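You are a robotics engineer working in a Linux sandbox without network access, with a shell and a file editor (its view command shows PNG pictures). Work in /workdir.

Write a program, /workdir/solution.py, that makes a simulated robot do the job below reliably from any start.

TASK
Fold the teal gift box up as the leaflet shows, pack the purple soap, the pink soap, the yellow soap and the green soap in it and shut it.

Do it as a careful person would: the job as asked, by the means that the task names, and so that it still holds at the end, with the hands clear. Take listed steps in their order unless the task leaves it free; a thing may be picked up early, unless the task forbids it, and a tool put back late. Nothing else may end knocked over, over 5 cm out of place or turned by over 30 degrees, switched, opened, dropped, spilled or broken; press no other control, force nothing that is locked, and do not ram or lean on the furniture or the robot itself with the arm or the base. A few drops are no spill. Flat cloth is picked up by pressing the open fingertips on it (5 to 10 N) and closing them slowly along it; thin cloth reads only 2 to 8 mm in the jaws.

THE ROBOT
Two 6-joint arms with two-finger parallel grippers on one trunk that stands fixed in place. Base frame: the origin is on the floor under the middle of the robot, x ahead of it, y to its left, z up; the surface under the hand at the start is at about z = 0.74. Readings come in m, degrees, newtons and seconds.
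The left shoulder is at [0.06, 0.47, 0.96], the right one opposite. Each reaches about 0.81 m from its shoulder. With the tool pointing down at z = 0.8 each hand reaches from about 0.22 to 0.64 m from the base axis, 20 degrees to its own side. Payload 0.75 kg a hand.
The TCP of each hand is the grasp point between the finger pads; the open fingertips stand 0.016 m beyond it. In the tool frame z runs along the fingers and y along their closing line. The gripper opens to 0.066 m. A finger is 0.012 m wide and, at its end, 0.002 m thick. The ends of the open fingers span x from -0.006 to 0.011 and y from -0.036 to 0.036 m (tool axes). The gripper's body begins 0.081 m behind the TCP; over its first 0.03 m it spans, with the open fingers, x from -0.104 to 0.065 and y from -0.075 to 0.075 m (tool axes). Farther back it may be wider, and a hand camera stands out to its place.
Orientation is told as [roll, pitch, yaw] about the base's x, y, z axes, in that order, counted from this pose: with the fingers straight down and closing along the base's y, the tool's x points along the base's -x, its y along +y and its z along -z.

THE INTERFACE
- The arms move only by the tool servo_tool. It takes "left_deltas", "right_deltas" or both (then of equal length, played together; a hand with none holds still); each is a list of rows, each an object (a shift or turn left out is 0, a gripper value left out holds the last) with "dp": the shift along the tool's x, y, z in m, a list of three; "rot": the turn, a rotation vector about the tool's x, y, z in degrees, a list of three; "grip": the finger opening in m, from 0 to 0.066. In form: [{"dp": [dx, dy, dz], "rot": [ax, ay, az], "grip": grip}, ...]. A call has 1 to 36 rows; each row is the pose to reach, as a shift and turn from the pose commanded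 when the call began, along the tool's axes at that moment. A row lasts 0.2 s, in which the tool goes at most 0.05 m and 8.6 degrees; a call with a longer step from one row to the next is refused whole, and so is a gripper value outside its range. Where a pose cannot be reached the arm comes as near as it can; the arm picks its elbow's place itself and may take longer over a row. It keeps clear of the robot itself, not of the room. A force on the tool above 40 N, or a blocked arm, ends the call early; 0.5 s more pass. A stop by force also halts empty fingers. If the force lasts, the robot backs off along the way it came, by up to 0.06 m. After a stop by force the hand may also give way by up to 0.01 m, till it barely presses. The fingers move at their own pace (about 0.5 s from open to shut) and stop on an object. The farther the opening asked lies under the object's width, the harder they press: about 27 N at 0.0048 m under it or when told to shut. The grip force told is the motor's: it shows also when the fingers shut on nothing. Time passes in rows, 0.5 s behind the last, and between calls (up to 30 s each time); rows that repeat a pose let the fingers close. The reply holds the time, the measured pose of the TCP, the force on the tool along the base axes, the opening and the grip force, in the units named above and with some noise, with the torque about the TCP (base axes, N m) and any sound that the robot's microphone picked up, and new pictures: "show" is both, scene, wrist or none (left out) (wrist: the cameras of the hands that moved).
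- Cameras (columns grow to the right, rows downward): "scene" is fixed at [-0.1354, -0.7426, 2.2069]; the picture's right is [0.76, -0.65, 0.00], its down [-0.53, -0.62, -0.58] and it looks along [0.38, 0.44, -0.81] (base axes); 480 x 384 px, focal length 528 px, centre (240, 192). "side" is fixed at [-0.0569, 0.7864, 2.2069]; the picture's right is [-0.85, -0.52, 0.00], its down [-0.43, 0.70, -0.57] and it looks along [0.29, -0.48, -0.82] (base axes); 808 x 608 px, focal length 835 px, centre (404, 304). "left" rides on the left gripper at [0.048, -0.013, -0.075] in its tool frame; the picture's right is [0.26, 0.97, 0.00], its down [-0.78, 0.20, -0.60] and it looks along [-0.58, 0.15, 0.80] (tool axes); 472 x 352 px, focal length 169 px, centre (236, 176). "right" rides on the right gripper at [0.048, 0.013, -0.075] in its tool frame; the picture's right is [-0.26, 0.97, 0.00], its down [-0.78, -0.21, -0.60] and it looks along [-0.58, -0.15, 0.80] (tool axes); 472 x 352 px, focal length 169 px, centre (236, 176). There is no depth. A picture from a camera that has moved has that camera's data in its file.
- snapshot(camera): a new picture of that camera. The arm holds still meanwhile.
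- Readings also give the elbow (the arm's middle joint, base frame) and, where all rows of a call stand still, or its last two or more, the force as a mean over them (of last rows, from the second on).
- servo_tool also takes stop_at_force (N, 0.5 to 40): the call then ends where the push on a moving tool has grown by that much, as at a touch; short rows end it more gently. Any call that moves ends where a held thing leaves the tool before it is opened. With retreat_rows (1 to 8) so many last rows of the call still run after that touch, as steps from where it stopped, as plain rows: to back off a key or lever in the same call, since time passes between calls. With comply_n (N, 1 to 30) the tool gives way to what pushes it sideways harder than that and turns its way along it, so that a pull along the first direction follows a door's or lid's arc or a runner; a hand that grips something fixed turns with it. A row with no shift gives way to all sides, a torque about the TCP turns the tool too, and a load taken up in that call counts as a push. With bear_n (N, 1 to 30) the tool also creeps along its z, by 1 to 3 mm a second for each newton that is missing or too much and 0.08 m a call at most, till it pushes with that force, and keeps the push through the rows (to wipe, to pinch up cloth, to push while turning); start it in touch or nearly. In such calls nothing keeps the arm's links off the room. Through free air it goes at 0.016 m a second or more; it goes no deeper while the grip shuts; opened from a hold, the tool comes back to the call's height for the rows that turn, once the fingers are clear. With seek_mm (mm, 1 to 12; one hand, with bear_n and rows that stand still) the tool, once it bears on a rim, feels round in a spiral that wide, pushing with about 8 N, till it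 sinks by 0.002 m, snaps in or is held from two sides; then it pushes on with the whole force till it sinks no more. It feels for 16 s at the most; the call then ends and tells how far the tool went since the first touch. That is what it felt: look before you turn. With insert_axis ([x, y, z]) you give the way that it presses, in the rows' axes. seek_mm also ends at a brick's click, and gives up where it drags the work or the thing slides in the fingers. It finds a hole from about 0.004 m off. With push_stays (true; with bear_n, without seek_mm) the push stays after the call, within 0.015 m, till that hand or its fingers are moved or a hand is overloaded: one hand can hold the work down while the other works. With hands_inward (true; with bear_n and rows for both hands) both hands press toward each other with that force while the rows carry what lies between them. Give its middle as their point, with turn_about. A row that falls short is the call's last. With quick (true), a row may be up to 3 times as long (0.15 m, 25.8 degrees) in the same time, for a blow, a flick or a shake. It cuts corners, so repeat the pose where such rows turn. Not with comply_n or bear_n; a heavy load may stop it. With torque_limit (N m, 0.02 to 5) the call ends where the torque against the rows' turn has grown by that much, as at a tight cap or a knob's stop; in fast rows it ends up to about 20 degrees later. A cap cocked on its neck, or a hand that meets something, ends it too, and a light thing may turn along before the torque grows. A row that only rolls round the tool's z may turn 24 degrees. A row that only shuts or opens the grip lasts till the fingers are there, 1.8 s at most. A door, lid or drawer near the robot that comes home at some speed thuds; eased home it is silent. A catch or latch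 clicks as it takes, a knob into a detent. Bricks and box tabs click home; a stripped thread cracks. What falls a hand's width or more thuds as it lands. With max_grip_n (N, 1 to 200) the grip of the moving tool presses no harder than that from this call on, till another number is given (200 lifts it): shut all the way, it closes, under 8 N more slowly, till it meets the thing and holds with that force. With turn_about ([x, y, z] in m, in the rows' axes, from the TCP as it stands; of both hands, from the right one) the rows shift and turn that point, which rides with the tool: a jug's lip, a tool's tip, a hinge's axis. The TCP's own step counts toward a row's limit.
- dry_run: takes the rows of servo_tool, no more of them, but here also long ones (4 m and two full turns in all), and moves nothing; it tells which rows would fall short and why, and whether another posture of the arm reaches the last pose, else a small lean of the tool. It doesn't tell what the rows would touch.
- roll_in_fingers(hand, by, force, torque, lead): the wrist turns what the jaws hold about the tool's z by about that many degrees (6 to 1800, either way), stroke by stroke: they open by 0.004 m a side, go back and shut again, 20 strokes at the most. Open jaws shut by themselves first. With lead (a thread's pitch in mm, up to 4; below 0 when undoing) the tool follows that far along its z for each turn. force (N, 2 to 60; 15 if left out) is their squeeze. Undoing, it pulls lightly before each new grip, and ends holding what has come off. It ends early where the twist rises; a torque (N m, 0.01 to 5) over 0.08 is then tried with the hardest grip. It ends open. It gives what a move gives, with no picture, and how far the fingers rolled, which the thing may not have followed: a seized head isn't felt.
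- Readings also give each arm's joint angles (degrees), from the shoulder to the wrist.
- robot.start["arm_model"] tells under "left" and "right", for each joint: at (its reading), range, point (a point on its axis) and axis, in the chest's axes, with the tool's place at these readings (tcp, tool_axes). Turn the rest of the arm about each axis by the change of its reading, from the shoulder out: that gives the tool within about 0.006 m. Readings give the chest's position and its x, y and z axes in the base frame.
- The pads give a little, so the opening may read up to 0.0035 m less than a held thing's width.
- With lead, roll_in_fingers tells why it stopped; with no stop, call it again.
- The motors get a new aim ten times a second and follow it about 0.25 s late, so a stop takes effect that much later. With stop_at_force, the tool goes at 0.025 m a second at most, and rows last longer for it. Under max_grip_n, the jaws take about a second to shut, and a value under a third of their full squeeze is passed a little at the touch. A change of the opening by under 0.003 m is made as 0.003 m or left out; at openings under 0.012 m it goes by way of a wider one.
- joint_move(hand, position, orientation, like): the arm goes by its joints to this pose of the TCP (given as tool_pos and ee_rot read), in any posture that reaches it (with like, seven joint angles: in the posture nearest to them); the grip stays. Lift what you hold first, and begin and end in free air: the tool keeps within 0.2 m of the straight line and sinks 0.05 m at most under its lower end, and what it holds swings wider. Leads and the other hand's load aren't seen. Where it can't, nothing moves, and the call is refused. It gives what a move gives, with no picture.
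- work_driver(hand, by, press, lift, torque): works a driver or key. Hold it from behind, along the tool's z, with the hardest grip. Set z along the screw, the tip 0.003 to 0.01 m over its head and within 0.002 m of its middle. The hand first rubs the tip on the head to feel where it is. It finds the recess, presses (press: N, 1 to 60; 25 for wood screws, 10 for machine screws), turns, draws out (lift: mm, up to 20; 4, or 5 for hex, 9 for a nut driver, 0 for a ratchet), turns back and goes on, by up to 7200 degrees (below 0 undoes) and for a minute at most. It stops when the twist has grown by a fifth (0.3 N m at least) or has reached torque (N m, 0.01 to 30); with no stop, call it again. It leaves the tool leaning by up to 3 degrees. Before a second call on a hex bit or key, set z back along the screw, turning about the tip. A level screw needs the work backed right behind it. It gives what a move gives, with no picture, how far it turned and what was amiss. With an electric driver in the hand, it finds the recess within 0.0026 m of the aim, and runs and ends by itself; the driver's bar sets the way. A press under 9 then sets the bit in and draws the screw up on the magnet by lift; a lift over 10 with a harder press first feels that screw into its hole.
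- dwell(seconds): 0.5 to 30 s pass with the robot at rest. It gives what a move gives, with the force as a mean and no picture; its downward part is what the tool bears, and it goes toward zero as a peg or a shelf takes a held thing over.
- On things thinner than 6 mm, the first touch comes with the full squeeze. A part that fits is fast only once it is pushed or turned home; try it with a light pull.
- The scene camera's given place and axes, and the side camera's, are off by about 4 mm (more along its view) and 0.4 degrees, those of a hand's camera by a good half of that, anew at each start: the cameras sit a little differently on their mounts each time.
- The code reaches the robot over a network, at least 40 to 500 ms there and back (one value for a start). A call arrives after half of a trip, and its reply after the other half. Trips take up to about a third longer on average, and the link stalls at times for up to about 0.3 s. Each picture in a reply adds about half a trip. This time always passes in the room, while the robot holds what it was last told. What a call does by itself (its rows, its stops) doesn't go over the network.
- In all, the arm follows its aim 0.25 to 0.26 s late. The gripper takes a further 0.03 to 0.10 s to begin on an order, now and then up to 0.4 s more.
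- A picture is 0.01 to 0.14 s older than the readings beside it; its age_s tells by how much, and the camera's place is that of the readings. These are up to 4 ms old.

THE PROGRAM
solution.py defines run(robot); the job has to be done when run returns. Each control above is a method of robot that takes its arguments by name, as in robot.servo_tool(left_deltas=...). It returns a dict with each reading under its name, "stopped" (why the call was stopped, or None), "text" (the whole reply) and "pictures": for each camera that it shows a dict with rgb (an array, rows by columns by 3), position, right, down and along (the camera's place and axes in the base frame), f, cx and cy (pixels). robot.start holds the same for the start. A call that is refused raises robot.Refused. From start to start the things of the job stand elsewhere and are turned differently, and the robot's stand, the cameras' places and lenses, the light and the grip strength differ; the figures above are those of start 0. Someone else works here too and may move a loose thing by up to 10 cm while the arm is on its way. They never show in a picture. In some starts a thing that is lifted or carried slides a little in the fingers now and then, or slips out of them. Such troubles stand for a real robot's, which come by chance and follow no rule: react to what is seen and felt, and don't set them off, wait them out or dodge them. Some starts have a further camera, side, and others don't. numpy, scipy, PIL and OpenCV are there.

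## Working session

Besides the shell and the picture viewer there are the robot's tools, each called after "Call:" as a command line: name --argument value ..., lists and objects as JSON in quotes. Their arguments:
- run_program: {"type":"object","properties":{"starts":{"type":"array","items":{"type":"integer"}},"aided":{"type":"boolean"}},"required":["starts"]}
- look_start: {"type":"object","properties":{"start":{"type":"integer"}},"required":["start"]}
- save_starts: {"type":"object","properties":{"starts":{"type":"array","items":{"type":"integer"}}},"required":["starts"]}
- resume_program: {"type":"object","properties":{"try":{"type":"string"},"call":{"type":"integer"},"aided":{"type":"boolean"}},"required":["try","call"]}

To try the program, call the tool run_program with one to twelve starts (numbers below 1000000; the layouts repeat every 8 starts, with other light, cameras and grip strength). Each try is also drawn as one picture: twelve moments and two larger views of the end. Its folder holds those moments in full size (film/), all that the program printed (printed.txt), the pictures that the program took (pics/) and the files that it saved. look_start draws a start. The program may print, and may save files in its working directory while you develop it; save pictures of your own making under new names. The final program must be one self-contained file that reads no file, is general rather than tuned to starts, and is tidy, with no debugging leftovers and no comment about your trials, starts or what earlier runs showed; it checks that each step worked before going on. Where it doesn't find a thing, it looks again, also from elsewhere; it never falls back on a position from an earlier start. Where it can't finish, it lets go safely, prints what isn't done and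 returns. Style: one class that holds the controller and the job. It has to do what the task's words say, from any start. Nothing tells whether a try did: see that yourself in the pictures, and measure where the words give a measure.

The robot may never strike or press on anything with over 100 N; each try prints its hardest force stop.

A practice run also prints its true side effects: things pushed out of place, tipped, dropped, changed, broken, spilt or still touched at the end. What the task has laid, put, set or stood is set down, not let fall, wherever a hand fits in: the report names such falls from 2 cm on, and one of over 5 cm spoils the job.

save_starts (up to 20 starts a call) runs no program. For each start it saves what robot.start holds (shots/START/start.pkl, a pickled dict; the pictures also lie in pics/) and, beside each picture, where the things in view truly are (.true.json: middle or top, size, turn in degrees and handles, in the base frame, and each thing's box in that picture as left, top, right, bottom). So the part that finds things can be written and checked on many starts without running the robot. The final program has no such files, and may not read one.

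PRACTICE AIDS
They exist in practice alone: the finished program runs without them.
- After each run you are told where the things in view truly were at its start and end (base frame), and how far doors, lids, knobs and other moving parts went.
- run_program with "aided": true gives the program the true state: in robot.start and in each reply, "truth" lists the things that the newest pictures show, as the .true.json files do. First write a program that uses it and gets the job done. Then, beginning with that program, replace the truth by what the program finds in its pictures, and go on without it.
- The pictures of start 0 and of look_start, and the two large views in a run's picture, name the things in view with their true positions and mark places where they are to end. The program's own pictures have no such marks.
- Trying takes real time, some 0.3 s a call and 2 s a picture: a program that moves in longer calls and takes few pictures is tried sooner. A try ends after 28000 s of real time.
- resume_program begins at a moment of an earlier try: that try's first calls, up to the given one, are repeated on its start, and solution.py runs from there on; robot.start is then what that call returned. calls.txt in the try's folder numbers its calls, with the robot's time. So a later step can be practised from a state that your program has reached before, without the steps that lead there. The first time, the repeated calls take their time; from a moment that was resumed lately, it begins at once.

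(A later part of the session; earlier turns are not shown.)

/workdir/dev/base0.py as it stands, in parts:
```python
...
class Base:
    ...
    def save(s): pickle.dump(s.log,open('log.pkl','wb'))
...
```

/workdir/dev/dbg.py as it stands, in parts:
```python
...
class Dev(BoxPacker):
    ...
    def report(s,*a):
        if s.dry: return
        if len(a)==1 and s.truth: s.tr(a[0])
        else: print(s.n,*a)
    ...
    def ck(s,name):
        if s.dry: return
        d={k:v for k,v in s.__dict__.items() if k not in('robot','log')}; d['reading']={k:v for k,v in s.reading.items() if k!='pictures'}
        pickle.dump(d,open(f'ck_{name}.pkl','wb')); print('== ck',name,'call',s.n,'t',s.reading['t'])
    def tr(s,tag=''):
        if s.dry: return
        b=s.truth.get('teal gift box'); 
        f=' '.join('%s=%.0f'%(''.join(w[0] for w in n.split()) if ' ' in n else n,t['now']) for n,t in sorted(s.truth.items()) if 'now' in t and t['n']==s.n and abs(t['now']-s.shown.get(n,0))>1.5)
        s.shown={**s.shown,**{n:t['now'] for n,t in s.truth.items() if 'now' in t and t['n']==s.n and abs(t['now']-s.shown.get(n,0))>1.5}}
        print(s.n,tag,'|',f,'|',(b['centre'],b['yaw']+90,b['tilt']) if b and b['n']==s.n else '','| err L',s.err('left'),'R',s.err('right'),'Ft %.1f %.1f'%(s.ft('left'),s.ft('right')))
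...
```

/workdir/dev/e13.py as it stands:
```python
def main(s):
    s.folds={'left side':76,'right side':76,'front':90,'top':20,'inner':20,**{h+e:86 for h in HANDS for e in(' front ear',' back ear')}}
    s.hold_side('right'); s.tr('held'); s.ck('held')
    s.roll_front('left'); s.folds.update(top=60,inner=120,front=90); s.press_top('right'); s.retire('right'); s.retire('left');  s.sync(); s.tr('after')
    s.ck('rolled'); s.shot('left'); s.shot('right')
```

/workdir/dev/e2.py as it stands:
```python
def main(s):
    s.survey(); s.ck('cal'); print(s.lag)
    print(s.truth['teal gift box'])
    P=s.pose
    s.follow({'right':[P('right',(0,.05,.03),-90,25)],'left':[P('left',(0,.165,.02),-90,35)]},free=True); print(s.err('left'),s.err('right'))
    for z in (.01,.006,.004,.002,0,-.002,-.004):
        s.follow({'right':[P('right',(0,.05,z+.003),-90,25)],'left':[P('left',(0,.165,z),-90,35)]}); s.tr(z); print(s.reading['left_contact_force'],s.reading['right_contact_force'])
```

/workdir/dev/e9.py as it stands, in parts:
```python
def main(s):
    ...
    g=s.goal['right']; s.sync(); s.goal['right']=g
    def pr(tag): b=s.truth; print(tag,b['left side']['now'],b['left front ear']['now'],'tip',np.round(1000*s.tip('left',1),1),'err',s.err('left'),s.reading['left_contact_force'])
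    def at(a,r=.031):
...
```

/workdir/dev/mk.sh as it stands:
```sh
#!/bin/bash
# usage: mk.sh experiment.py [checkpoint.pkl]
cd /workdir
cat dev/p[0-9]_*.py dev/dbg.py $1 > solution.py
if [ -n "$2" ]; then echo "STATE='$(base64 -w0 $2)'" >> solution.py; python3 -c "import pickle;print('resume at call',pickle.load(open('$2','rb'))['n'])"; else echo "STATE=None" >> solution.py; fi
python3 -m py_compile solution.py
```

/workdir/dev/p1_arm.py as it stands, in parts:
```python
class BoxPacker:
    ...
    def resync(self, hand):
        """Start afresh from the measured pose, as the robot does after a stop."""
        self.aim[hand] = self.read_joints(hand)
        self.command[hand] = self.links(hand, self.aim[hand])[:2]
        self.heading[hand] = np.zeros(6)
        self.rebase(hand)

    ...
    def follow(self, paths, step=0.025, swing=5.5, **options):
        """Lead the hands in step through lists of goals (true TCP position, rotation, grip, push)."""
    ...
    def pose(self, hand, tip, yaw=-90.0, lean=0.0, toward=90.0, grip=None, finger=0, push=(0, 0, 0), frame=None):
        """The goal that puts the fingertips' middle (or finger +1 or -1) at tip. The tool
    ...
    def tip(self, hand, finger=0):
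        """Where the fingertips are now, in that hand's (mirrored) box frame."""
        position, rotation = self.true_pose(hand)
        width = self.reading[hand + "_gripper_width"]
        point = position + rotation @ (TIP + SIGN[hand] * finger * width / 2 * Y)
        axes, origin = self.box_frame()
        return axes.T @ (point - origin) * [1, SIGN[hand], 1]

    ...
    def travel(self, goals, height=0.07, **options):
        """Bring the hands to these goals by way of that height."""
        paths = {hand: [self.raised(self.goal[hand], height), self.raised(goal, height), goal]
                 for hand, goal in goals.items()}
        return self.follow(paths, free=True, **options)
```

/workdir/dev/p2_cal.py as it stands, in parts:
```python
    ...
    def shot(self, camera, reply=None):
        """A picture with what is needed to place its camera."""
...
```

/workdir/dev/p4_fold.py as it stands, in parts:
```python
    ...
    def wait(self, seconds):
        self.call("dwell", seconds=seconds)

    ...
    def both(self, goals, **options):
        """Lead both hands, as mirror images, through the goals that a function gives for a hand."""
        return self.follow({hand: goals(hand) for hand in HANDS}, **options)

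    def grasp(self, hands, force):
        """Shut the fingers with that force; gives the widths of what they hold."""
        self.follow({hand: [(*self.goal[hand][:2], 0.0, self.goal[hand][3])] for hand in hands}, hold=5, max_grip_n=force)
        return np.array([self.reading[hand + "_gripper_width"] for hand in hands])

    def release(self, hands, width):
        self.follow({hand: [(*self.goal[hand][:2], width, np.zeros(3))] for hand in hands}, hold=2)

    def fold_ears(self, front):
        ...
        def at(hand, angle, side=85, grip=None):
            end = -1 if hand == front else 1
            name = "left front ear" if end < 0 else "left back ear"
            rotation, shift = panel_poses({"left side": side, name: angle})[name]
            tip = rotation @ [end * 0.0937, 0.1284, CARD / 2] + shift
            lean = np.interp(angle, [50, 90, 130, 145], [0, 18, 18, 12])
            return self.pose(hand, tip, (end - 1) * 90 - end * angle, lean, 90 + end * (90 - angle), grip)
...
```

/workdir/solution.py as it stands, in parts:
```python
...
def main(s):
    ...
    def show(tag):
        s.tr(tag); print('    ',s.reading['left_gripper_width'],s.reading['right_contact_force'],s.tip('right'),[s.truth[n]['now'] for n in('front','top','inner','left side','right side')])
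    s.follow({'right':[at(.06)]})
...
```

```bash
cd /workdir
cat > dev/e15.py <<'E'
def main(s):
    s.folds.update(top=60,inner=120,front=90)
    s.resync('right')
    def at(h,y,z,inward=0,down=0): return s.pose(h, (-0.0515, y, z), -10, 30, 55, grip=.05, finger=-1, push=(0, -inward, -down))
    def show(tag):
        s.tr(tag)
        if not s.dry: print('    ',s.reading['left_gripper_width'],s.reading['right_contact_force'],s.tip('right',-1),s.tip('right',1),[s.truth[n]['now'] for n in('front','top','inner','left side','right side')])
    s.report('width', s.grasp(['left'],10))
    s.follow({'right':[s.pose('right',(-.051,.08,.08),0,27,48,grip=0),at('right',.08,.085),at('right',.08,.054)]},free=True); show('by')
    s.follow({'right':[at('right',.068,.054),at('right',.068,.054,3)]},step=.004); show('side')
    s.follow({'right':[at('right',.068,.044,3,12)]},step=.003,hold=3); show('down')
    s.shot('right')
    s.release(['left'],.025); show('rel'); s.ck('one')
    s.travel({'left':at('left',.08,.054)},.06); show('by')
    s.follow({'left':[at('left',.068,.054),at('left',.068,.054,3)]},step=.004); show('side')
    s.follow({'left':[at('left',.068,.044,3,12)]},step=.003,hold=3); show('down')
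    s.shot('right'); s.shot('left')
    s.both(lambda h:[at(h,.068,.044),at(h,.078,.054),at(h,.08,.09)],step=.005); show('up'); s.ck('locked')
E
dev/mk.sh dev/e15.py runs/036_start5/ck_squeezed.pkl; python3 dev/dry.py
```

```text
resume at call 113
dry: calls 125 time 27
```

Call:
resume_program --try "036_start5" --call 113 --aided true

```text
start 5: the program ran to its end; ended at 425 s after 12 calls; force stops 0; side effects: none; picture: runs/040_start5/film.png
truly, at the start (base frame, m): teal gift box middle [0.403, 0.03, 0.741], turned -87.0 degrees; purple soap middle [0.4, 0.305, 0.749], turned -98.0 degrees; teal gift box inside top [0.404, 0.03, 0.743], turned -87.0 degrees; pink soap middle [0.583, 0.272, 0.749], turned -66.0 degrees; yellow soap middle [0.308, -0.215, 0.749], turned -73.0 degrees; green soap middle [0.587, -0.198, 0.749], turned -85.0 degrees; teal gift box right front ear middle [0.329, -0.106, 0.741], turned to 0.0 degrees (shut 90.0, open 0.0); teal gift box right side middle [0.41, -0.102, 0.741], turned to 0.0 degrees (shut 90.0, open 0.0); teal gift box left side middle [0.395, 0.162, 0.741], turned to 0.0 degrees (shut 90.0, open 0.0); teal gift box left front ear middle [0.314, 0.157, 0.741], turned to 0.0 degrees (shut 90.0, open 0.0); teal gift box front wall middle [0.323, 0.025, 0.741], turned to -0.0 degrees (shut 90.0, open 0.0); teal gift box wall top middle [0.299, 0.024, 0.741], turned to -0.0 degrees (shut 90.0, open 0.0); teal gift box left back ear middle [0.474, 0.166, 0.741], turned to 0.0 degrees (shut 90.0, open 0.0); teal gift box right back ear middle [0.489, -0.097, 0.741], turned to 0.0 degrees (shut 90.0, open 0.0); teal gift box inner wall middle [0.276, 0.023, 0.741], turned to -0.0 degrees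 (shut 90.0, open 0.0); teal gift box back wall middle [0.482, 0.034, 0.741], turned to -0.0 degrees (shut 90.0, open 0.0)
truly, at the end (base frame, m): teal gift box middle [0.415, 0.011, 0.741], turned -84.0 degrees; purple soap middle [0.4, 0.305, 0.749], turned -98.0 degrees; teal gift box inside top [0.417, 0.011, 0.743], turned -84.0 degrees; pink soap middle [0.583, 0.272, 0.749], turned -66.0 degrees; yellow soap middle [0.358, -0.292, 0.749], turned -89.0 degrees; green soap middle [0.587, -0.198, 0.749], turned -85.0 degrees; teal gift box right front ear middle [0.367, -0.087, 0.768], turned to 82.9 degrees (shut 90.0, open 0.0); teal gift box left side middle [0.402, 0.127, 0.762], turned to 76.4 degrees (shut 90.0, open 0.0); teal gift box right side middle [0.428, -0.105, 0.761], turned to 74.8 degrees (shut 90.0, open 0.0); teal gift box inner wall middle [0.349, 0.004, 0.789], turned to 70.9 degrees (shut 90.0, open 0.0); teal gift box wall top middle [0.331, 0.001, 0.778], turned to 33.3 degrees (shut 90.0, open 0.0); teal gift box front wall middle [0.344, 0.003, 0.758], turned to 52.5 degrees (shut 90.0, open 0.0); teal gift box left back ear middle [0.462, 0.111, 0.767], turned to 85.4 degrees (shut 90.0, open 0.0); teal gift box right back ear middle [0.483, -0.076, 0.767], turned to 85.6 degrees (shut 90.0, open 0.0); teal gift box back wall middle [0.494, 0.02, 0.742], turned to 0.0 degrees (shut 90.0, open 0.0); teal gift box left lid wing middle [0.557, 0.15, 0.742], turned to 0.4 degrees (shut 90.0, open 0.0)
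truly, parts that move: teal gift box right front ear turns from 90 (shut) to 0 (open) degrees: 0 at the start, 0 to 90 on the way, 82.9 at the end; teal gift box right side turns from 90 (shut) to 0 (open) degrees: 0 at the start, 0 to 87.5 on the way, 74.8 at the end; teal gift box left side turns from 90 (shut) to 0 (open) degrees: 0 at the start, 0 to 92.2 on the way, 76.4 at the end; teal gift box left front ear turns from 90 (shut) to 0 (open) degrees: 0 at the start, 0 to 90 on the way, 89.9 at the end; teal gift box front wall turns from 90 (shut) to 0 (open) degrees: -0 at the start, -0 to 90.6 on the way, 52.5 at the end; teal gift box wall top turns from 90 (shut) to 0 (open) degrees: -0 at the start, -0 to 59.2 on the way, 33.3 at the end; teal gift box left back ear turns from 90 (shut) to 0 (open) degrees: 0 at the start, 0 to 85.5 on the way, 85.4 at the end; teal gift box right back ear turns from 90 (shut) to 0 (open) degrees: 0 at the start, 0 to 85.7 on the way, 85.6 at the end
114 width [0.0096]
115 by |  | ([0.395, 0.006, 0.742], 1.0, 1) | err L [ 2  0 -1] R [-1 -3 -6] Ft -0.0 0.0
     0.0085 [0.6, 0.5, 4.8] [-0.0528  0.0829  0.0478] [-0.0478  0.1277  0.0255] [90.6, 58.7, 120.5, 87.3, 87.3]
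116 side |  | ([0.396, 0.007, 0.742], 1.0, 0) | err L [ 3  1 -2] R [-3 -2 -6] Ft -0.2 -1.6
     0.0085 [-6.3, -8.5, 3.3] [-0.0545  0.0693  0.0481] [-0.0495  0.1145  0.0255] [90.6, 59.0, 120.3, 87.4, 87.4]
117 down |  | ([0.397, 0.008, 0.742], 1.0, 0) | err L [ 4  3 -2] R [-3  0 -2] Ft -0.6 -1.3
     0.0085 [-7.5, -13.7, 23.9] [-0.0553  0.0678  0.0419] [-0.0489  0.113   0.0188] [90.6, 59.2, 120.1, 87.5, 87.5]
119 rel | inner=114 top=51 | ([0.397, 0.008, 0.742], 1.0, 0) | err L [ 5  2 -2] R [-3  0 -2] Ft -0.6 -1.3
     0.0255 [-8.2, -13.2, 24.0] [-0.0553  0.0677  0.0418] [-0.0487  0.1128  0.0188] [90.6, 50.8, 113.6, 87.4, 87.5]
== ck one call 119 t 409.3
120 by | inner=71 top=37 | ([0.396, 0.011, 0.742], 2.0, 0) | err L [0 0 1] R [-3  2 -2] Ft 0.2 -1.0
     0.0503 [-5.5, -10.4, 21.6] [-0.0554  0.0659  0.0421] [-0.0485  0.1109  0.019 ] [90.2, 36.7, 70.9, 86.2, 87.3]
121 side | ls=92 | ([0.396, 0.011, 0.742], 2.0, 0) | err L [1 4 0] R [-3  2 -2] Ft -2.7 -0.9
     0.0511 [-5.6, -10.0, 22.5] [-0.0553  0.0658  0.0421] [-0.0484  0.1109  0.019 ] [90.4, 36.5, 70.9, 92.2, 87.3]
122 down | top=50 | ([0.396, 0.011, 0.741], 2.0, 0) | err L [4 4 2] R [-3  2 -2] Ft -3.0 -1.0
     0.0514 [-5.5, -9.2, 21.7] [-0.055   0.0659  0.042 ] [-0.0481  0.111   0.0189] [90.5, 50.4, 70.9, 92.2, 87.3]
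125 up | front=52 ls=76 rfe=83 rs=75 top=33 | ([0.415, 0.011, 0.741], 6.0, 0) | err L [-1  0 -1] R [ 0 -2 -6] Ft 0.4 0.0
     0.0503 [6.1, 5.0, -6.0] [-0.0513  0.0821  0.0839] [-0.0461  0.1269  0.0615] [52.5, 33.3, 70.9, 76.4, 74.8]
== ck locked call 125 t 425.0
```

```bash
cd /workdir && cat > dev/v.py <<'E'
import sys,glob
from PIL import Image
fs=sorted(glob.glob('/workdir/runs/%s*/pics/*.png'%sys.argv[1]),key=lambda f:int(f.split('/')[-1].split('_')[0]))
sel=[int(a) for a in sys.argv[2].split(',')] if len(sys.argv)>2 and sys.argv[2]!='all' else range(len(fs))
k=float(sys.argv[3]) if len(sys.argv)>3 else 1.5
fs=[fs[i] for i in sel]; print([f.split('/')[-1] for f in fs])
w,h=int(472*k),int(352*k); c=2 if len(fs)<5 else 3
W=Image.new('RGB',(w*min(c,len(fs)),h*((len(fs)+c-1)//c)))
for i,f in enumerate(fs): W.paste(Image.open(f).convert('RGB').resize((w,h),Image.LANCZOS),(w*(i%c),h*(i//c)))
W.save('/tmp/v.png')
E
python3 dev/v.py 040 all 1.6
```

```text
['164_right.png', '170_right.png', '171_left.png']
```

View /tmp/v.png

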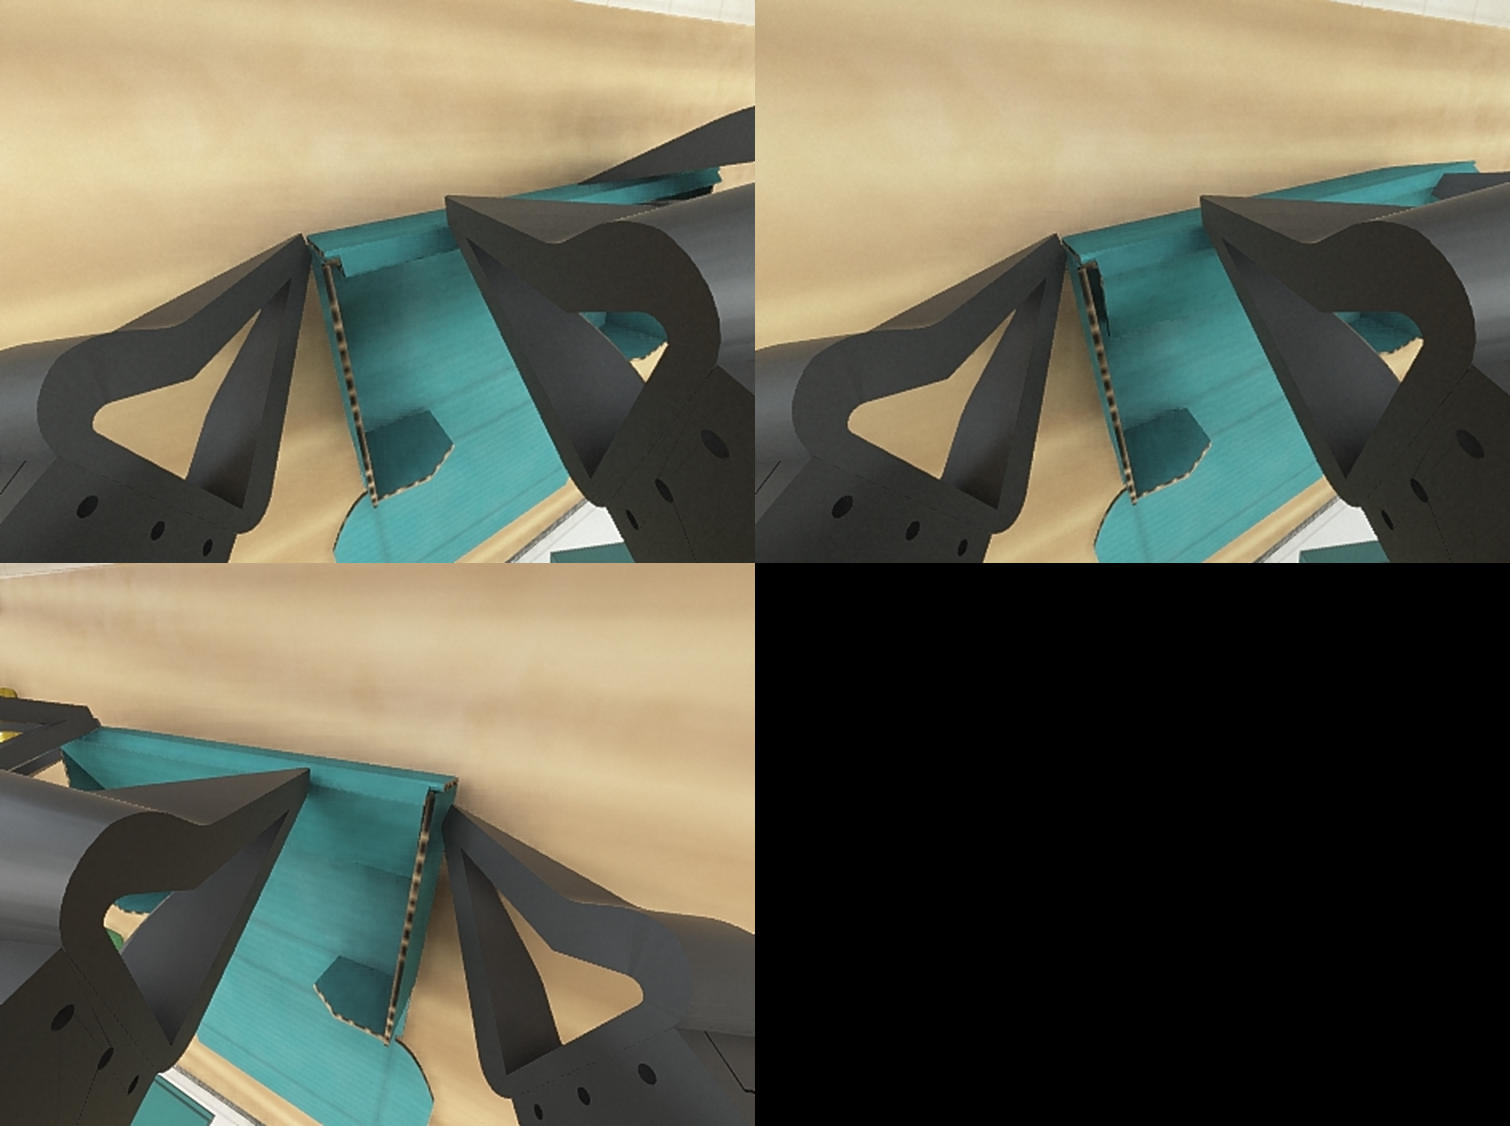

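```bash
cd /workdir && sed -i "s/s.pose(h, (-0.0515, y, z), -10, 30, 55/s.pose(h, (-0.0515 if h=='left' else -.045, y, z), -15, 30, 55/" dev/e15.py && dev/mk.sh dev/e15.py runs/036_start5/ck_squeezed.pkl; python3 dev/dry.py
```

```text
resume at call 113
dry: calls 125 time 27
```

Call:
resume_program --try "036_start5" --call 113 --aided true

```text
start 5: the program ran to its end; ended at 425 s after 12 calls; force stops 0; side effects: none; picture: runs/041_start5/film.png
truly, at the start (base frame, m): teal gift box middle [0.403, 0.03, 0.741], turned -87.0 degrees; purple soap middle [0.4, 0.305, 0.749], turned -98.0 degrees; teal gift box inside top [0.404, 0.03, 0.743], turned -87.0 degrees; pink soap middle [0.583, 0.272, 0.749], turned -66.0 degrees; yellow soap middle [0.308, -0.215, 0.749], turned -73.0 degrees; green soap middle [0.587, -0.198, 0.749], turned -85.0 degrees; teal gift box right front ear middle [0.329, -0.106, 0.741], turned to 0.0 degrees (shut 90.0, open 0.0); teal gift box right side middle [0.41, -0.102, 0.741], turned to 0.0 degrees (shut 90.0, open 0.0); teal gift box left side middle [0.395, 0.162, 0.741], turned to 0.0 degrees (shut 90.0, open 0.0); teal gift box left front ear middle [0.314, 0.157, 0.741], turned to 0.0 degrees (shut 90.0, open 0.0); teal gift box front wall middle [0.323, 0.025, 0.741], turned to -0.0 degrees (shut 90.0, open 0.0); teal gift box wall top middle [0.299, 0.024, 0.741], turned to -0.0 degrees (shut 90.0, open 0.0); teal gift box left back ear middle [0.474, 0.166, 0.741], turned to 0.0 degrees (shut 90.0, open 0.0); teal gift box right back ear middle [0.489, -0.097, 0.741], turned to 0.0 degrees (shut 90.0, open 0.0); teal gift box inner wall middle [0.276, 0.023, 0.741], turned to -0.0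 degrees (shut 90.0, open 0.0); teal gift box back wall middle [0.482, 0.034, 0.741], turned to -0.0 degrees (shut 90.0, open 0.0)
truly, at the end (base frame, m): teal gift box middle [0.398, 0.006, 0.742], turned -88.0 degrees; purple soap middle [0.4, 0.305, 0.749], turned -98.0 degrees; teal gift box inside top [0.4, 0.006, 0.743], turned -88.0 degrees; pink soap middle [0.583, 0.272, 0.749], turned -66.0 degrees; yellow soap middle [0.358, -0.292, 0.749], turned -89.0 degrees; green soap middle [0.587, -0.198, 0.749], turned -85.0 degrees; teal gift box right front ear middle [0.342, -0.085, 0.765], turned to 82.5 degrees (shut 90.0, open 0.0); teal gift box left front ear middle [0.336, 0.093, 0.765], turned to 83.2 degrees (shut 90.0, open 0.0); teal gift box right side middle [0.402, -0.108, 0.762], turned to 81.9 degrees (shut 90.0, open 0.0); teal gift box left side middle [0.393, 0.12, 0.762], turned to 81.8 degrees (shut 90.0, open 0.0); teal gift box inner wall middle [0.335, 0.004, 0.786], turned to 66.2 degrees (shut 90.0, open 0.0); teal gift box right back ear middle [0.459, -0.083, 0.765], turned to 85.7 degrees (shut 90.0, open 0.0); teal gift box wall top middle [0.315, 0.003, 0.778], turned to 46.5 degrees (shut 90.0, open 0.0); teal gift box left back ear middle [0.452, 0.099, 0.765], turned to 85.5 degrees (shut 90.0, open 0.0); teal gift box front wall middle [0.327, 0.003, 0.758], turned to 54.0 degrees (shut 90.0, open 0.0); teal gift box back wall middle [0.478, 0.009, 0.742], turned to -0.0 degrees (shut 90.0, open 0.0)
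truly, parts that move: teal gift box right front ear turns from 90 (shut) to 0 (open) degrees: 0 at the start, 0 to 90.1 on the way, 82.5 at the end; teal gift box right side turns from 90 (shut) to 0 (open) degrees: 0 at the start, 0 to 89 on the way, 81.9 at the end; teal gift box left side turns from 90 (shut) to 0 (open) degrees: 0 at the start, 0 to 91.9 on the way, 81.8 at the end; teal gift box left front ear turns from 90 (shut) to 0 (open) degrees: 0 at the start, 0 to 90.1 on the way, 83.2 at the end; teal gift box front wall turns from 90 (shut) to 0 (open) degrees: -0 at the start, -0 to 90.6 on the way, 54 at the end; teal gift box wall top turns from 90 (shut) to 0 (open) degrees: -0 at the start, -0 to 89.5 on the way, 46.5 at the end; teal gift box left back ear turns from 90 (shut) to 0 (open) degrees: 0 at the start, 0 to 85.5 on the way, 85.5 at the end; teal gift box right back ear turns from 90 (shut) to 0 (open) degrees: 0 at the start, 0 to 85.7 on the way, 85.7 at the end
114 width [0.0096]
115 by |  | ([0.395, 0.006, 0.742], 1.0, 1) | err L [ 2  0 -1] R [-1 -4 -6] Ft -0.0 -0.1
     0.0085 [-0.7, -0.7, 4.6] [-0.046   0.0835  0.0475] [-0.0371  0.1272  0.0242] [90.6, 58.7, 120.5, 87.3, 87.3]
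116 side |  | ([0.395, 0.007, 0.742], 1.0, 0) | err L [ 2  1 -2] R [-1 -3 -7] Ft -0.1 -2.0
     0.0085 [-10.4, -12.0, 2.4] [-0.0461  0.0701  0.0474] [-0.0372  0.1145  0.0238] [90.6, 59.0, 120.3, 87.4, 87.4]
117 down | inner=119 top=61 | ([0.397, 0.009, 0.741], 1.0, 0) | err L [ 4  3 -2] R [ 2 -1  1] Ft -0.6 -2.1
     0.0085 [0.1, -9.6, 27.6] [-0.0436  0.0683  0.0457] [-0.0333  0.1124  0.0214] [90.6, 60.6, 118.8, 87.5, 87.6]
119 rel | inner=98 top=68 | ([0.397, 0.01, 0.741], 1.0, 0) | err L [ 4  3 -2] R [3 0 1] Ft -0.7 -2.0
     0.0255 [-2.5, -8.9, 25.1] [-0.0427  0.0672  0.0449] [-0.0323  0.1112  0.0205] [90.6, 68.0, 97.8, 87.9, 88.4]
== ck one call 119 t 409.3
120 by | inner=71 top=71 | ([0.397, 0.01, 0.741], 1.0, 0) | err L [1 0 1] R [3 1 0] Ft -0.0 -2.0
     0.0485 [-8.4, -12.3, 24.2] [-0.0425  0.0668  0.0445] [-0.0322  0.1109  0.0202] [90.6, 71.3, 70.8, 88.1, 88.4]
121 side | ls=92 | ([0.397, 0.01, 0.741], 1.0, 0) | err L [1 5 0] R [3 1 0] Ft -2.9 -2.0
     0.0492 [-6.8, -12.1, 23.6] [-0.0424  0.067   0.0444] [-0.032   0.1111  0.0202] [90.6, 71.3, 70.8, 91.9, 88.3]
122 down | top=89 | ([0.397, 0.01, 0.741], 1.0, 0) | err L [ 4  6 -1] R [ 3  0 -2] Ft -3.2 -2.1
     0.0496 [-5.5, -8.8, 19.8] [-0.0419  0.0674  0.0427] [-0.032   0.1114  0.0187] [90.2, 88.9, 69.6, 91.9, 89.0]
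125 up | front=54 inner=66 ls=82 rfe=82 rs=82 top=46 | ([0.398, 0.006, 0.742], 2.0, 0) | err L [0 0 0] R [-1 -4 -8] Ft 0.2 0.0
     0.0485 [1.5, 1.4, -8.3] [-0.0464  0.0835  0.0821] [-0.0375  0.1272  0.059 ] [54.0, 46.5, 66.2, 81.8, 81.9]
== ck locked call 125 t 424.8
```

```bash
cd /workdir && cat > dev/e15.py <<'E'
def main(s):
    s.folds.update(top=60,inner=120,front=90)
    s.resync('right')
    def at(h,y,z,inward=0,down=0): return s.pose(h, (-0.0515 if h=='left' else -.045, y, z), -15, 30, 55, grip=.05, finger=-1, push=(0, -inward, -down))
    def show(tag):
        s.tr(tag)
        if not s.dry: print('    ',s.reading['left_gripper_width'],s.reading['right_contact_force'],s.tip('right',-1),[s.truth[n]['now'] for n in('front','top','inner','left side','right side')])
    s.report('width', s.grasp(['left'],10))
    s.follow({'right':[s.pose('right',(-.051,.08,.08),0,27,48,grip=0),at('right',.08,.085),at('right',.08,.054)]},free=True)
    s.follow({'right':[at('right',.068,.054),at('right',.068,.054,5)]},step=.004); show('side')
    s.follow({'right':[at('right',.068,.044,5,12)]},step=.003,hold=3); show('down')
    s.release(['left'],.025); show('rel')
    s.travel({'left':at('left',.08,.054)},.06)
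    s.follow({'left':[at('left',.068,.054),at('left',.068,.054,3)]},step=.004); show('side')
    s.follow({'left':[at('left',.068,.044,3,12)]},step=.003,hold=3); show('down')
    s.follow({'left':[at('left',.068,.044),at('left',.078,.054),at('left',.08,.09)]},step=.005); show('up'); s.ck('top')
    s.travel({'left':s.pose('left',(-.054,.045,.014),-90,18,90,.056)},.06); show('astride')
    for w in (.03,.02,.014):
        s.release(['left'],w); show('w')
    s.report('width', s.grasp(['left'],200)); show('squeezed')
    s.release(['left'],.03); show('rel')
    s.follow({'right':[at('right',.068,.044),at('right',.078,.054),at('right',.08,.09)]},step=.005); show('up'); s.ck('locked')
    s.shot('right'); s.shot('left')
E
dev/mk.sh dev/e15.py runs/036_start5/ck_squeezed.pkl; python3 dev/dry.py
```

```text
resume at call 113
dry: calls 131 time 45
```

Call:
resume_program --try "036_start5" --call 113 --aided true

```text
start 5: the program ran to its end; ended at 447 s after 19 calls; force stops 0; side effects: gift front is still touched; gift inner is still touched; picture: runs/042_start5/film.png
truly, at the start (base frame, m): teal gift box middle [0.403, 0.03, 0.741], turned -87.0 degrees; purple soap middle [0.4, 0.305, 0.749], turned -98.0 degrees; teal gift box inside top [0.404, 0.03, 0.743], turned -87.0 degrees; pink soap middle [0.583, 0.272, 0.749], turned -66.0 degrees; yellow soap middle [0.308, -0.215, 0.749], turned -73.0 degrees; green soap middle [0.587, -0.198, 0.749], turned -85.0 degrees; teal gift box right front ear middle [0.329, -0.106, 0.741], turned to 0.0 degrees (shut 90.0, open 0.0); teal gift box right side middle [0.41, -0.102, 0.741], turned to 0.0 degrees (shut 90.0, open 0.0); teal gift box left side middle [0.395, 0.162, 0.741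], turned to 0.0 degrees (shut 90.0, open 0.0); teal gift box left front ear middle [0.314, 0.157, 0.741], turned to 0.0 degrees (shut 90.0, open 0.0); teal gift box front wall middle [0.323, 0.025, 0.741], turned to -0.0 degrees (shut 90.0, open 0.0); teal gift box wall top middle [0.299, 0.024, 0.741], turned to -0.0 degrees (shut 90.0, open 0.0); teal gift box left back ear middle [0.474, 0.166, 0.741], turned to 0.0 degrees (shut 90.0, open 0.0); teal gift box right back ear middle [0.489, -0.097, 0.741], turned to 0.0 degrees (shut 90.0, open 0.0); teal gift box inner wall middle [0.276, 0.023, 0.741], turned to -0.0 degrees (shut 90.0, open 0.0); teal gift box back wall middle [0.482, 0.034, 0.741], turned to -0.0 degrees (shut 90.0, open 0.0)
truly, at the end (base frame, m): teal gift box middle [0.389, 0.014, 0.742], turned -85.0 degrees; purple soap middle [0.4, 0.305, 0.749], turned -98.0 degrees; teal gift box inside top [0.391, 0.014, 0.743], turned -85.0 degrees; pink soap middle [0.583, 0.272, 0.749], turned -66.0 degrees; yellow soap middle [0.358, -0.292, 0.749], turned -89.0 degrees; green soap middle [0.587, -0.198, 0.749], turned -85.0 degrees; teal gift box inner wall middle [0.345, 0.01, 0.769], turned to 78.3 degrees (shut 90.0, open 0.0); teal gift box front wall middle [0.329, 0.009, 0.762], turned to 86.9 degrees (shut 90.0, open 0.0); teal gift box wall top middle [0.331, 0.009, 0.784], turned to 69.9 degrees (shut 90.0, open 0.0); teal gift box right front ear middle [0.341, -0.077, 0.763], turned to 89.2 degrees (shut 90.0, open 0.0); teal gift box right side middle [0.399, -0.098, 0.762], turned to 87.5 degrees (shut 90.0, open 0.0); teal gift box left side middle [0.379, 0.126, 0.762], turned to 87.5 degrees (shut 90.0, open 0.0); teal gift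 box left back ear middle [0.438, 0.108, 0.763], turned to 85.5 degrees (shut 90.0, open 0.0); teal gift box right back ear middle [0.454, -0.07, 0.763], turned to 85.7 degrees (shut 90.0, open 0.0); teal gift box back wall middle [0.468, 0.021, 0.741], turned to -0.0 degrees (shut 90.0, open 0.0); teal gift box lid middle [0.542, 0.028, 0.741], turned to 0.0 degrees (shut 90.0, open 0.0)
truly, parts that move: teal gift box right front ear turns from 90 (shut) to 0 (open) degrees: 0 at the start, 0 to 89.2 on the way, 89.2 at the end; teal gift box right side turns from 90 (shut) to 0 (open) degrees: 0 at the start, 0 to 90 on the way, 87.5 at the end; teal gift box left side turns from 90 (shut) to 0 (open) degrees: 0 at the start, 0 to 91.9 on the way, 87.5 at the end; teal gift box left front ear turns from 90 (shut) to 0 (open) degrees: 0 at the start, 0 to 90.8 on the way, 89.2 at the end; teal gift box front wall turns from 90 (shut) to 0 (open) degrees: -0 at the start, -0 to 90.6 on the way, 86.9 at the end; teal gift box wall top turns from 90 (shut) to 0 (open) degrees: -0 at the start, -0 to 90.1 on the way, 69.9 at the end; teal gift box left back ear turns from 90 (shut) to 0 (open) degrees: 0 at the start, 0 to 85.5 on the way, 85.5 at the end; teal gift box right back ear turns from 90 (shut) to 0 (open) degrees: 0 at the start, 0 to 85.7 on the way, 85.7 at the end
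] [-0.0459  0.0694  0.0478] [90.6, 59.2, 120.1, 87.4, 87.4]
117 down | inner=119 top=61 | ([0.397, 0.009, 0.741], 1.0, 0) | err L [ 4  3 -2] R [1 0 1] Ft -0.7 -3.3
     0.0085 [-6.3, -17.1, 26.9] [-0.0437  0.0677  0.0455] [90.6, 60.6, 118.8, 87.5, 87.6]
118 rel | inner=99 top=66 | ([0.397, 0.009, 0.742], 1.0, 0) | err L [ 5  3 -2] R [2 0 1] Ft -0.8 -3.1
     0.0255 [-7.4, -15.2, 25.5] [-0.0434  0.0671  0.0451] [90.6, 66.2, 99.2, 87.8, 90.0]
120 side | inner=71 ls=92 top=69 | ([0.396, 0.011, 0.741], 2.0, 0) | err L [1 6 0] R [2 2 0] Ft -3.2 -3.0
     0.0496 [-4.1, -12.7, 23.6] [-0.0431  0.0657  0.0448] [90.6, 68.7, 70.8, 91.9, 90.0]
121 down | top=89 | ([0.396, 0.011, 0.741], 2.0, 0) | err L [ 4  6 -1] R [ 2  1 -2] Ft -3.2 -3.0
     0.0496 [-4.1, -10.0, 19.1] [-0.0424  0.066   0.0427] [90.3, 88.9, 69.4, 91.9, 89.7]
122 up | inner=68 ls=89 | ([0.396, 0.011, 0.742], 2.0, 0) | err L [-2  1 -2] R [ 2  2 -2] Ft 0.3 -3.0
     0.0485 [-1.5, -8.8, 20.0] [-0.0426  0.0657  0.0427] [90.2, 89.5, 68.5, 89.1, 89.6]
== ck top call 122 t 423.6
123 astride |  | ([0.396, 0.012, 0.741], 2.0, 0) | err L [0 0 1] R [ 2  2 -2] Ft -0.1 -3.0
     0.0544 [-1.4, -8.3, 19.5] [-0.0426  0.0655  0.0427] [90.2, 89.5, 68.5, 89.1, 89.6]
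124 w |  | ([0.395, 0.013, 0.741], 2.0, 0) | err L [2 1 1] R [ 2  3 -2] Ft -0.6 -2.7
     0.0311 [-1.2, -8.8, 19.7] [-0.0435  0.0649  0.0426] [89.6, 90.1, 68.6, 89.1, 89.1]
  > 125 stopped in row 3 (left hand): the held thing left the tool; the commanded pose is now the measured one
126 w | inner=79 top=83 | ([0.393, 0.015, 0.741], 4.0, 0) | err L [2 1 1] R [ 2  4 -1] Ft -0.6 -2.6
     0.02 [5.0, -3.4, 15.1] [-0.0436  0.064   0.0438] [88.9, 82.6, 79.3, 88.5, 88.9]
127 w | front=89 inner=77 top=85 | ([0.393, 0.015, 0.741], 4.0, 0) | err L [2 1 1] R [ 2  4 -1] Ft -0.6 -2.5
     0.0185 [5.2, -2.3, 16.0] [-0.0436  0.0637  0.0433] [88.7, 85.2, 77.4, 88.6, 88.6]
128 width [0.0155]
128 squeezed | inner=90 top=77 | ([0.393, 0.015, 0.741], 4.0, 0) | err L [1 1 1] R [2 4 0] Ft -0.5 -2.5
     0.0155 [1.4, -7.2, 16.0] [-0.0432  0.0638  0.0441] [89.3, 77.4, 89.5, 88.1, 88.3]
129 rel |  | ([0.393, 0.015, 0.741], 4.0, 0) | err L [1 1 1] R [2 4 0] Ft -0.4 -2.4
     0.0303 [0.4, -6.9, 16.1] [-0.0438  0.0639  0.0442] [88.5, 78.6, 88.7, 88.1, 88.3]
130 up | front=87 inner=78 ls=88 top=70 | ([0.389, 0.014, 0.742], 5.0, 0) | err L [2 1 1] R [-1 -1 -3] Ft -0.4 0.5
     0.0303 [-0.3, 1.9, -8.4] [-0.046   0.0813  0.0867] [86.9, 70.1, 78.2, 87.5, 87.5]
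== ck locked call 130 t 446.1
```

```bash
cd /workdir
cat > dev/e15.py <<'E'
def main(s):
    s.folds.update(top=60,inner=120,front=90)
    s.resync('right')
    def at(h,z, down=0): return s.pose(h, (-0.0515 if h=='left' else -.049, 0.07, z), 0, 27, 48, grip=0, push=(0, 0, -down))
    def show(tag):
        s.tr(tag)
        if not s.dry: print('    ',s.reading['left_contact_force'],s.reading['right_contact_force'],s.tip('right'),[s.truth[n]['now'] for n in('front','top','inner','left side','right side')])
    s.follow({'right':[at('right',.06)]})
    s.report('width', s.grasp(['left'],10))
    for d in (8,16):
        s.follow({'right':[at('right',.042,d)]},step=.003,hold=3); show('down %d'%d)
    s.wait(8); show('wait')
    s.release(['left'],.02); show('rel')
    s.travel({'left':at('left',.056)},.06); show('by'); s.ck('one')
    for d in (0,6,12,18):
        s.follow({'left':[at('left',.042,d)]},step=.003,hold=3); show('down %d'%d)
    s.both(lambda h:[at(h,.044),at(h,.08)],step=.005); show('up'); s.ck('locked')
    s.shot('right'); s.shot('left')
E
dev/mk.sh dev/e15.py runs/036_start5/ck_squeezed.pkl; python3 dev/dry.py
```

```text
resume at call 113
  !! call 120 travel main {'hands': 8}
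dry: calls 127 time 38
```

Call:
resume_program --try "036_start5" --call 113 --aided true

```text
start 5: the program ran to its end; ended at 437 s after 14 calls; force stops 0; side effects: none; picture: runs/043_start5/film.png
truly, at the start (base frame, m): teal gift box middle [0.403, 0.03, 0.741], turned -87.0 degrees; purple soap middle [0.4, 0.305, 0.749], turned -98.0 degrees; teal gift box inside top [0.404, 0.03, 0.743], turned -87.0 degrees; pink soap middle [0.583, 0.272, 0.749], turned -66.0 degrees; yellow soap middle [0.308, -0.215, 0.749], turned -73.0 degrees; green soap middle [0.587, -0.198, 0.749], turned -85.0 degrees; teal gift box right front ear middle [0.329, -0.106, 0.741], turned to 0.0 degrees (shut 90.0, open 0.0); teal gift box right side middle [0.41, -0.102, 0.741], turned to 0.0 degrees (shut 90.0, open 0.0); teal gift box left side middle [0.395, 0.162, 0.741], turned to 0.0 degrees (shut 90.0, open 0.0); teal gift box left front ear middle [0.314, 0.157, 0.741], turned to 0.0 degrees (shut 90.0, open 0.0); teal gift box front wall middle [0.323, 0.025, 0.741], turned to -0.0 degrees (shut 90.0, open 0.0); teal gift box wall top middle [0.299, 0.024, 0.741], turned to -0.0 degrees (shut 90.0, open 0.0); teal gift box left back ear middle [0.474, 0.166, 0.741], turned to 0.0 degrees (shut 90.0, open 0.0); teal gift box right back ear middle [0.489, -0.097, 0.741], turned to 0.0 degrees (shut 90.0, open 0.0); teal gift box inner wall middle [0.276, 0.023, 0.741], turned to -0.0 degrees (shut 90.0, open 0.0); teal gift box back wall middle [0.482, 0.034, 0.741], turned to -0.0 degrees (shut 90.0, open 0.0)
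truly, at the end (base frame, m): teal gift box middle [0.394, 0.004, 0.742], turned -89.0 degrees; purple soap middle [0.4, 0.305, 0.749], turned -98.0 degrees; teal gift box inside top [0.396, 0.004, 0.743], turned -89.0 degrees; pink soap middle [0.583, 0.272, 0.749], turned -66.0 degrees; yellow soap middle [0.358, -0.292, 0.749], turned -89.0 degrees; green soap middle [0.587, -0.198, 0.749], turned -85.0 degrees; teal gift box right side middle [0.396, -0.107, 0.762], turned to 89.7 degrees (shut 90.0, open 0.0); teal gift box wall top middle [0.338, 0.003, 0.782], turned to 92.3 degrees (shut 90.0, open 0.0); teal gift box left side middle [0.392, 0.116, 0.762], turned to 89.7 degrees (shut 90.0, open 0.0); teal gift box inner wall middle [0.342, 0.003, 0.762], turned to 86.7 degrees (shut 90.0, open 0.0); teal gift box front wall middle [0.335, 0.003, 0.762], turned to 89.3 degrees (shut 90.0, open 0.0); teal gift box right back ear middle [0.453, -0.083, 0.762], turned to 85.7 degrees (shut 90.0, open 0.0); teal gift box left back ear middle [0.45, 0.093, 0.762], turned to 85.5 degrees (shut 90.0, open 0.0); teal gift box back wall middle [0.474, 0.005, 0.742], turned to -0.0 degrees (shut 90.0, open 0.0); teal gift box right lid wing middle [0.552, -0.115, 0.742], turned to 0.4 degrees (shut 90.0, open 0.0); teal gift box left lid wing middle [0.549, 0.128, 0.742], turned to 0.4 degrees (shut 90.0, open 0.0)
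truly, parts that move: teal gift box right front ear turns from 90 (shut) to 0 (open) degrees: 0 at the start, 0 to 0 on the way, 0 at the end; teal gift box right side turns from 90 (shut) to 0 (open) degrees: 0 at the start, 0 to 89.7 on the way, 89.7 at the end; teal gift box left side turns from 90 (shut) to 0 (open) degrees: 0 at the start, 0 to 89.7 on the way, 89.7 at the end; teal gift box left front ear turns from 90 (shut) to 0 (open) degrees: 0 at the start, 0 to 90.1 on the way, 89.5 at the end; teal gift box front wall turns from 90 (shut) to 0 (open) degrees: -0 at the start, -0 to 90.7 on the way, 89.3 at the end; teal gift box wall top turns from 90 (shut) to 0 (open) degrees: -0 at the start, -0 to 93.9 on the way, 92.3 at the end; teal gift box left back ear turns from 90 (shut) to 0 (open) degrees: 0 at the start, 0 to 85.5 on the way, 85.5 at the end; teal gift box right back ear turns from 90 (shut) to 0 (open) degrees: 0 at the start, 0 to 85.7 on the way, 85.7 at the end
115 width [0.0096]
116 down 8 | inner=119 top=60 | ([0.396, 0.006, 0.741], 1.0, 0) | err L [ 3  0 -1] R [ 1 -2  5] Ft -0.2 -0.2
     [2.0, -2.4, 0.8] [-7.6, -9.3, 26.9] [-0.0482  0.0723  0.0466] [90.6, 60.2, 119.2, 87.5, 87.5]
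117 down 16 | inner=114 top=66 | ([0.396, 0.006, 0.741], 1.0, 0) | err L [ 3  0 -2] R [ 1 -2  4] Ft -0.3 0.1
     [0.8, -0.6, 0.1] [-9.2, -11.5, 35.8] [-0.0475  0.0722  0.0459] [90.5, 65.6, 114.2, 87.8, 87.8]
118 wait | inner=107 top=74 | ([0.396, 0.006, 0.741], 1.0, 0) | err L [ 3  1 -2] R [ 2 -2  3] Ft -0.2 0.1
     [1.0, 0.5, -0.4] [-7.9, -7.9, 33.6] [-0.0468  0.0719  0.0452] [90.5, 73.6, 106.7, 88.2, 88.2]
  > 119 heard: click, click
119 rel | inner=95 ls=89 top=84 | ([0.396, 0.006, 0.741], 1.0, 0) | err L [ 3  1 -2] R [ 2 -2  2] Ft -0.3 0.2
     [1.4, -0.9, -1.5] [-7.6, -6.7, 30.0] [-0.0465  0.072   0.0442] [90.7, 83.8, 95.2, 88.8, 88.8]
120 by | inner=90 top=90 | ([0.396, 0.006, 0.741], 1.0, 0) | err L [0 0 2] R [ 3 -2  1] Ft 0.2 0.1
     [2.4, -1.4, 4.2] [-3.2, -3.1, 30.7] [-0.0462  0.072   0.0434] [90.7, 89.6, 90.1, 89.1, 89.1]
== ck one call 120 t 422.4
121 down 0 |  | ([0.396, 0.006, 0.741], 1.0, 0) | err L [-1  1  2] R [ 3 -2  1] Ft 0.1 0.1
     [-2.9, 3.8, 7.4] [-3.3, -2.6, 30.2] [-0.0461  0.072   0.0433] [90.7, 90.8, 89.8, 89.2, 89.2]
122 down 6 | inner=87 top=94 | ([0.396, 0.006, 0.741], 1.0, 0) | err L [-1  1  2] R [ 3 -2  1] Ft 0.1 0.1
     [-8.7, 7.1, 13.9] [-2.9, -4.2, 29.3] [-0.0459  0.0721  0.0429] [90.7, 93.6, 86.9, 89.6, 89.6]
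123 down 12 |  | ([0.396, 0.006, 0.741], 1.0, 0) | err L [-1  1  1] R [ 3 -2  1] Ft 0.3 0.1
     [0.9, -1.3, 20.4] [-2.8, -3.9, 30.1] [-0.0458  0.0718  0.0428] [90.7, 93.8, 86.7, 89.7, 89.7]
124 down 18 |  | ([0.396, 0.006, 0.741], 1.0, 0) | err L [-1  1  1] R [ 3 -2  1] Ft 0.6 0.1
     [-5.6, 4.6, 27.7] [-2.7, -3.5, 29.8] [-0.0457  0.0717  0.0428] [90.7, 93.9, 86.7, 89.7, 89.7]
125 up |  | ([0.394, 0.004, 0.742], 1.0, 0) | err L [ 0  2 -2] R [ 0 -5 -9] Ft 0.1 -0.1
     [0.3, -0.9, -7.8] [1.3, 1.1, -8.6] [-0.0491  0.0752  0.0709] [89.3, 92.3, 86.7, 89.7, 89.7]
== ck locked call 125 t 435.6
```

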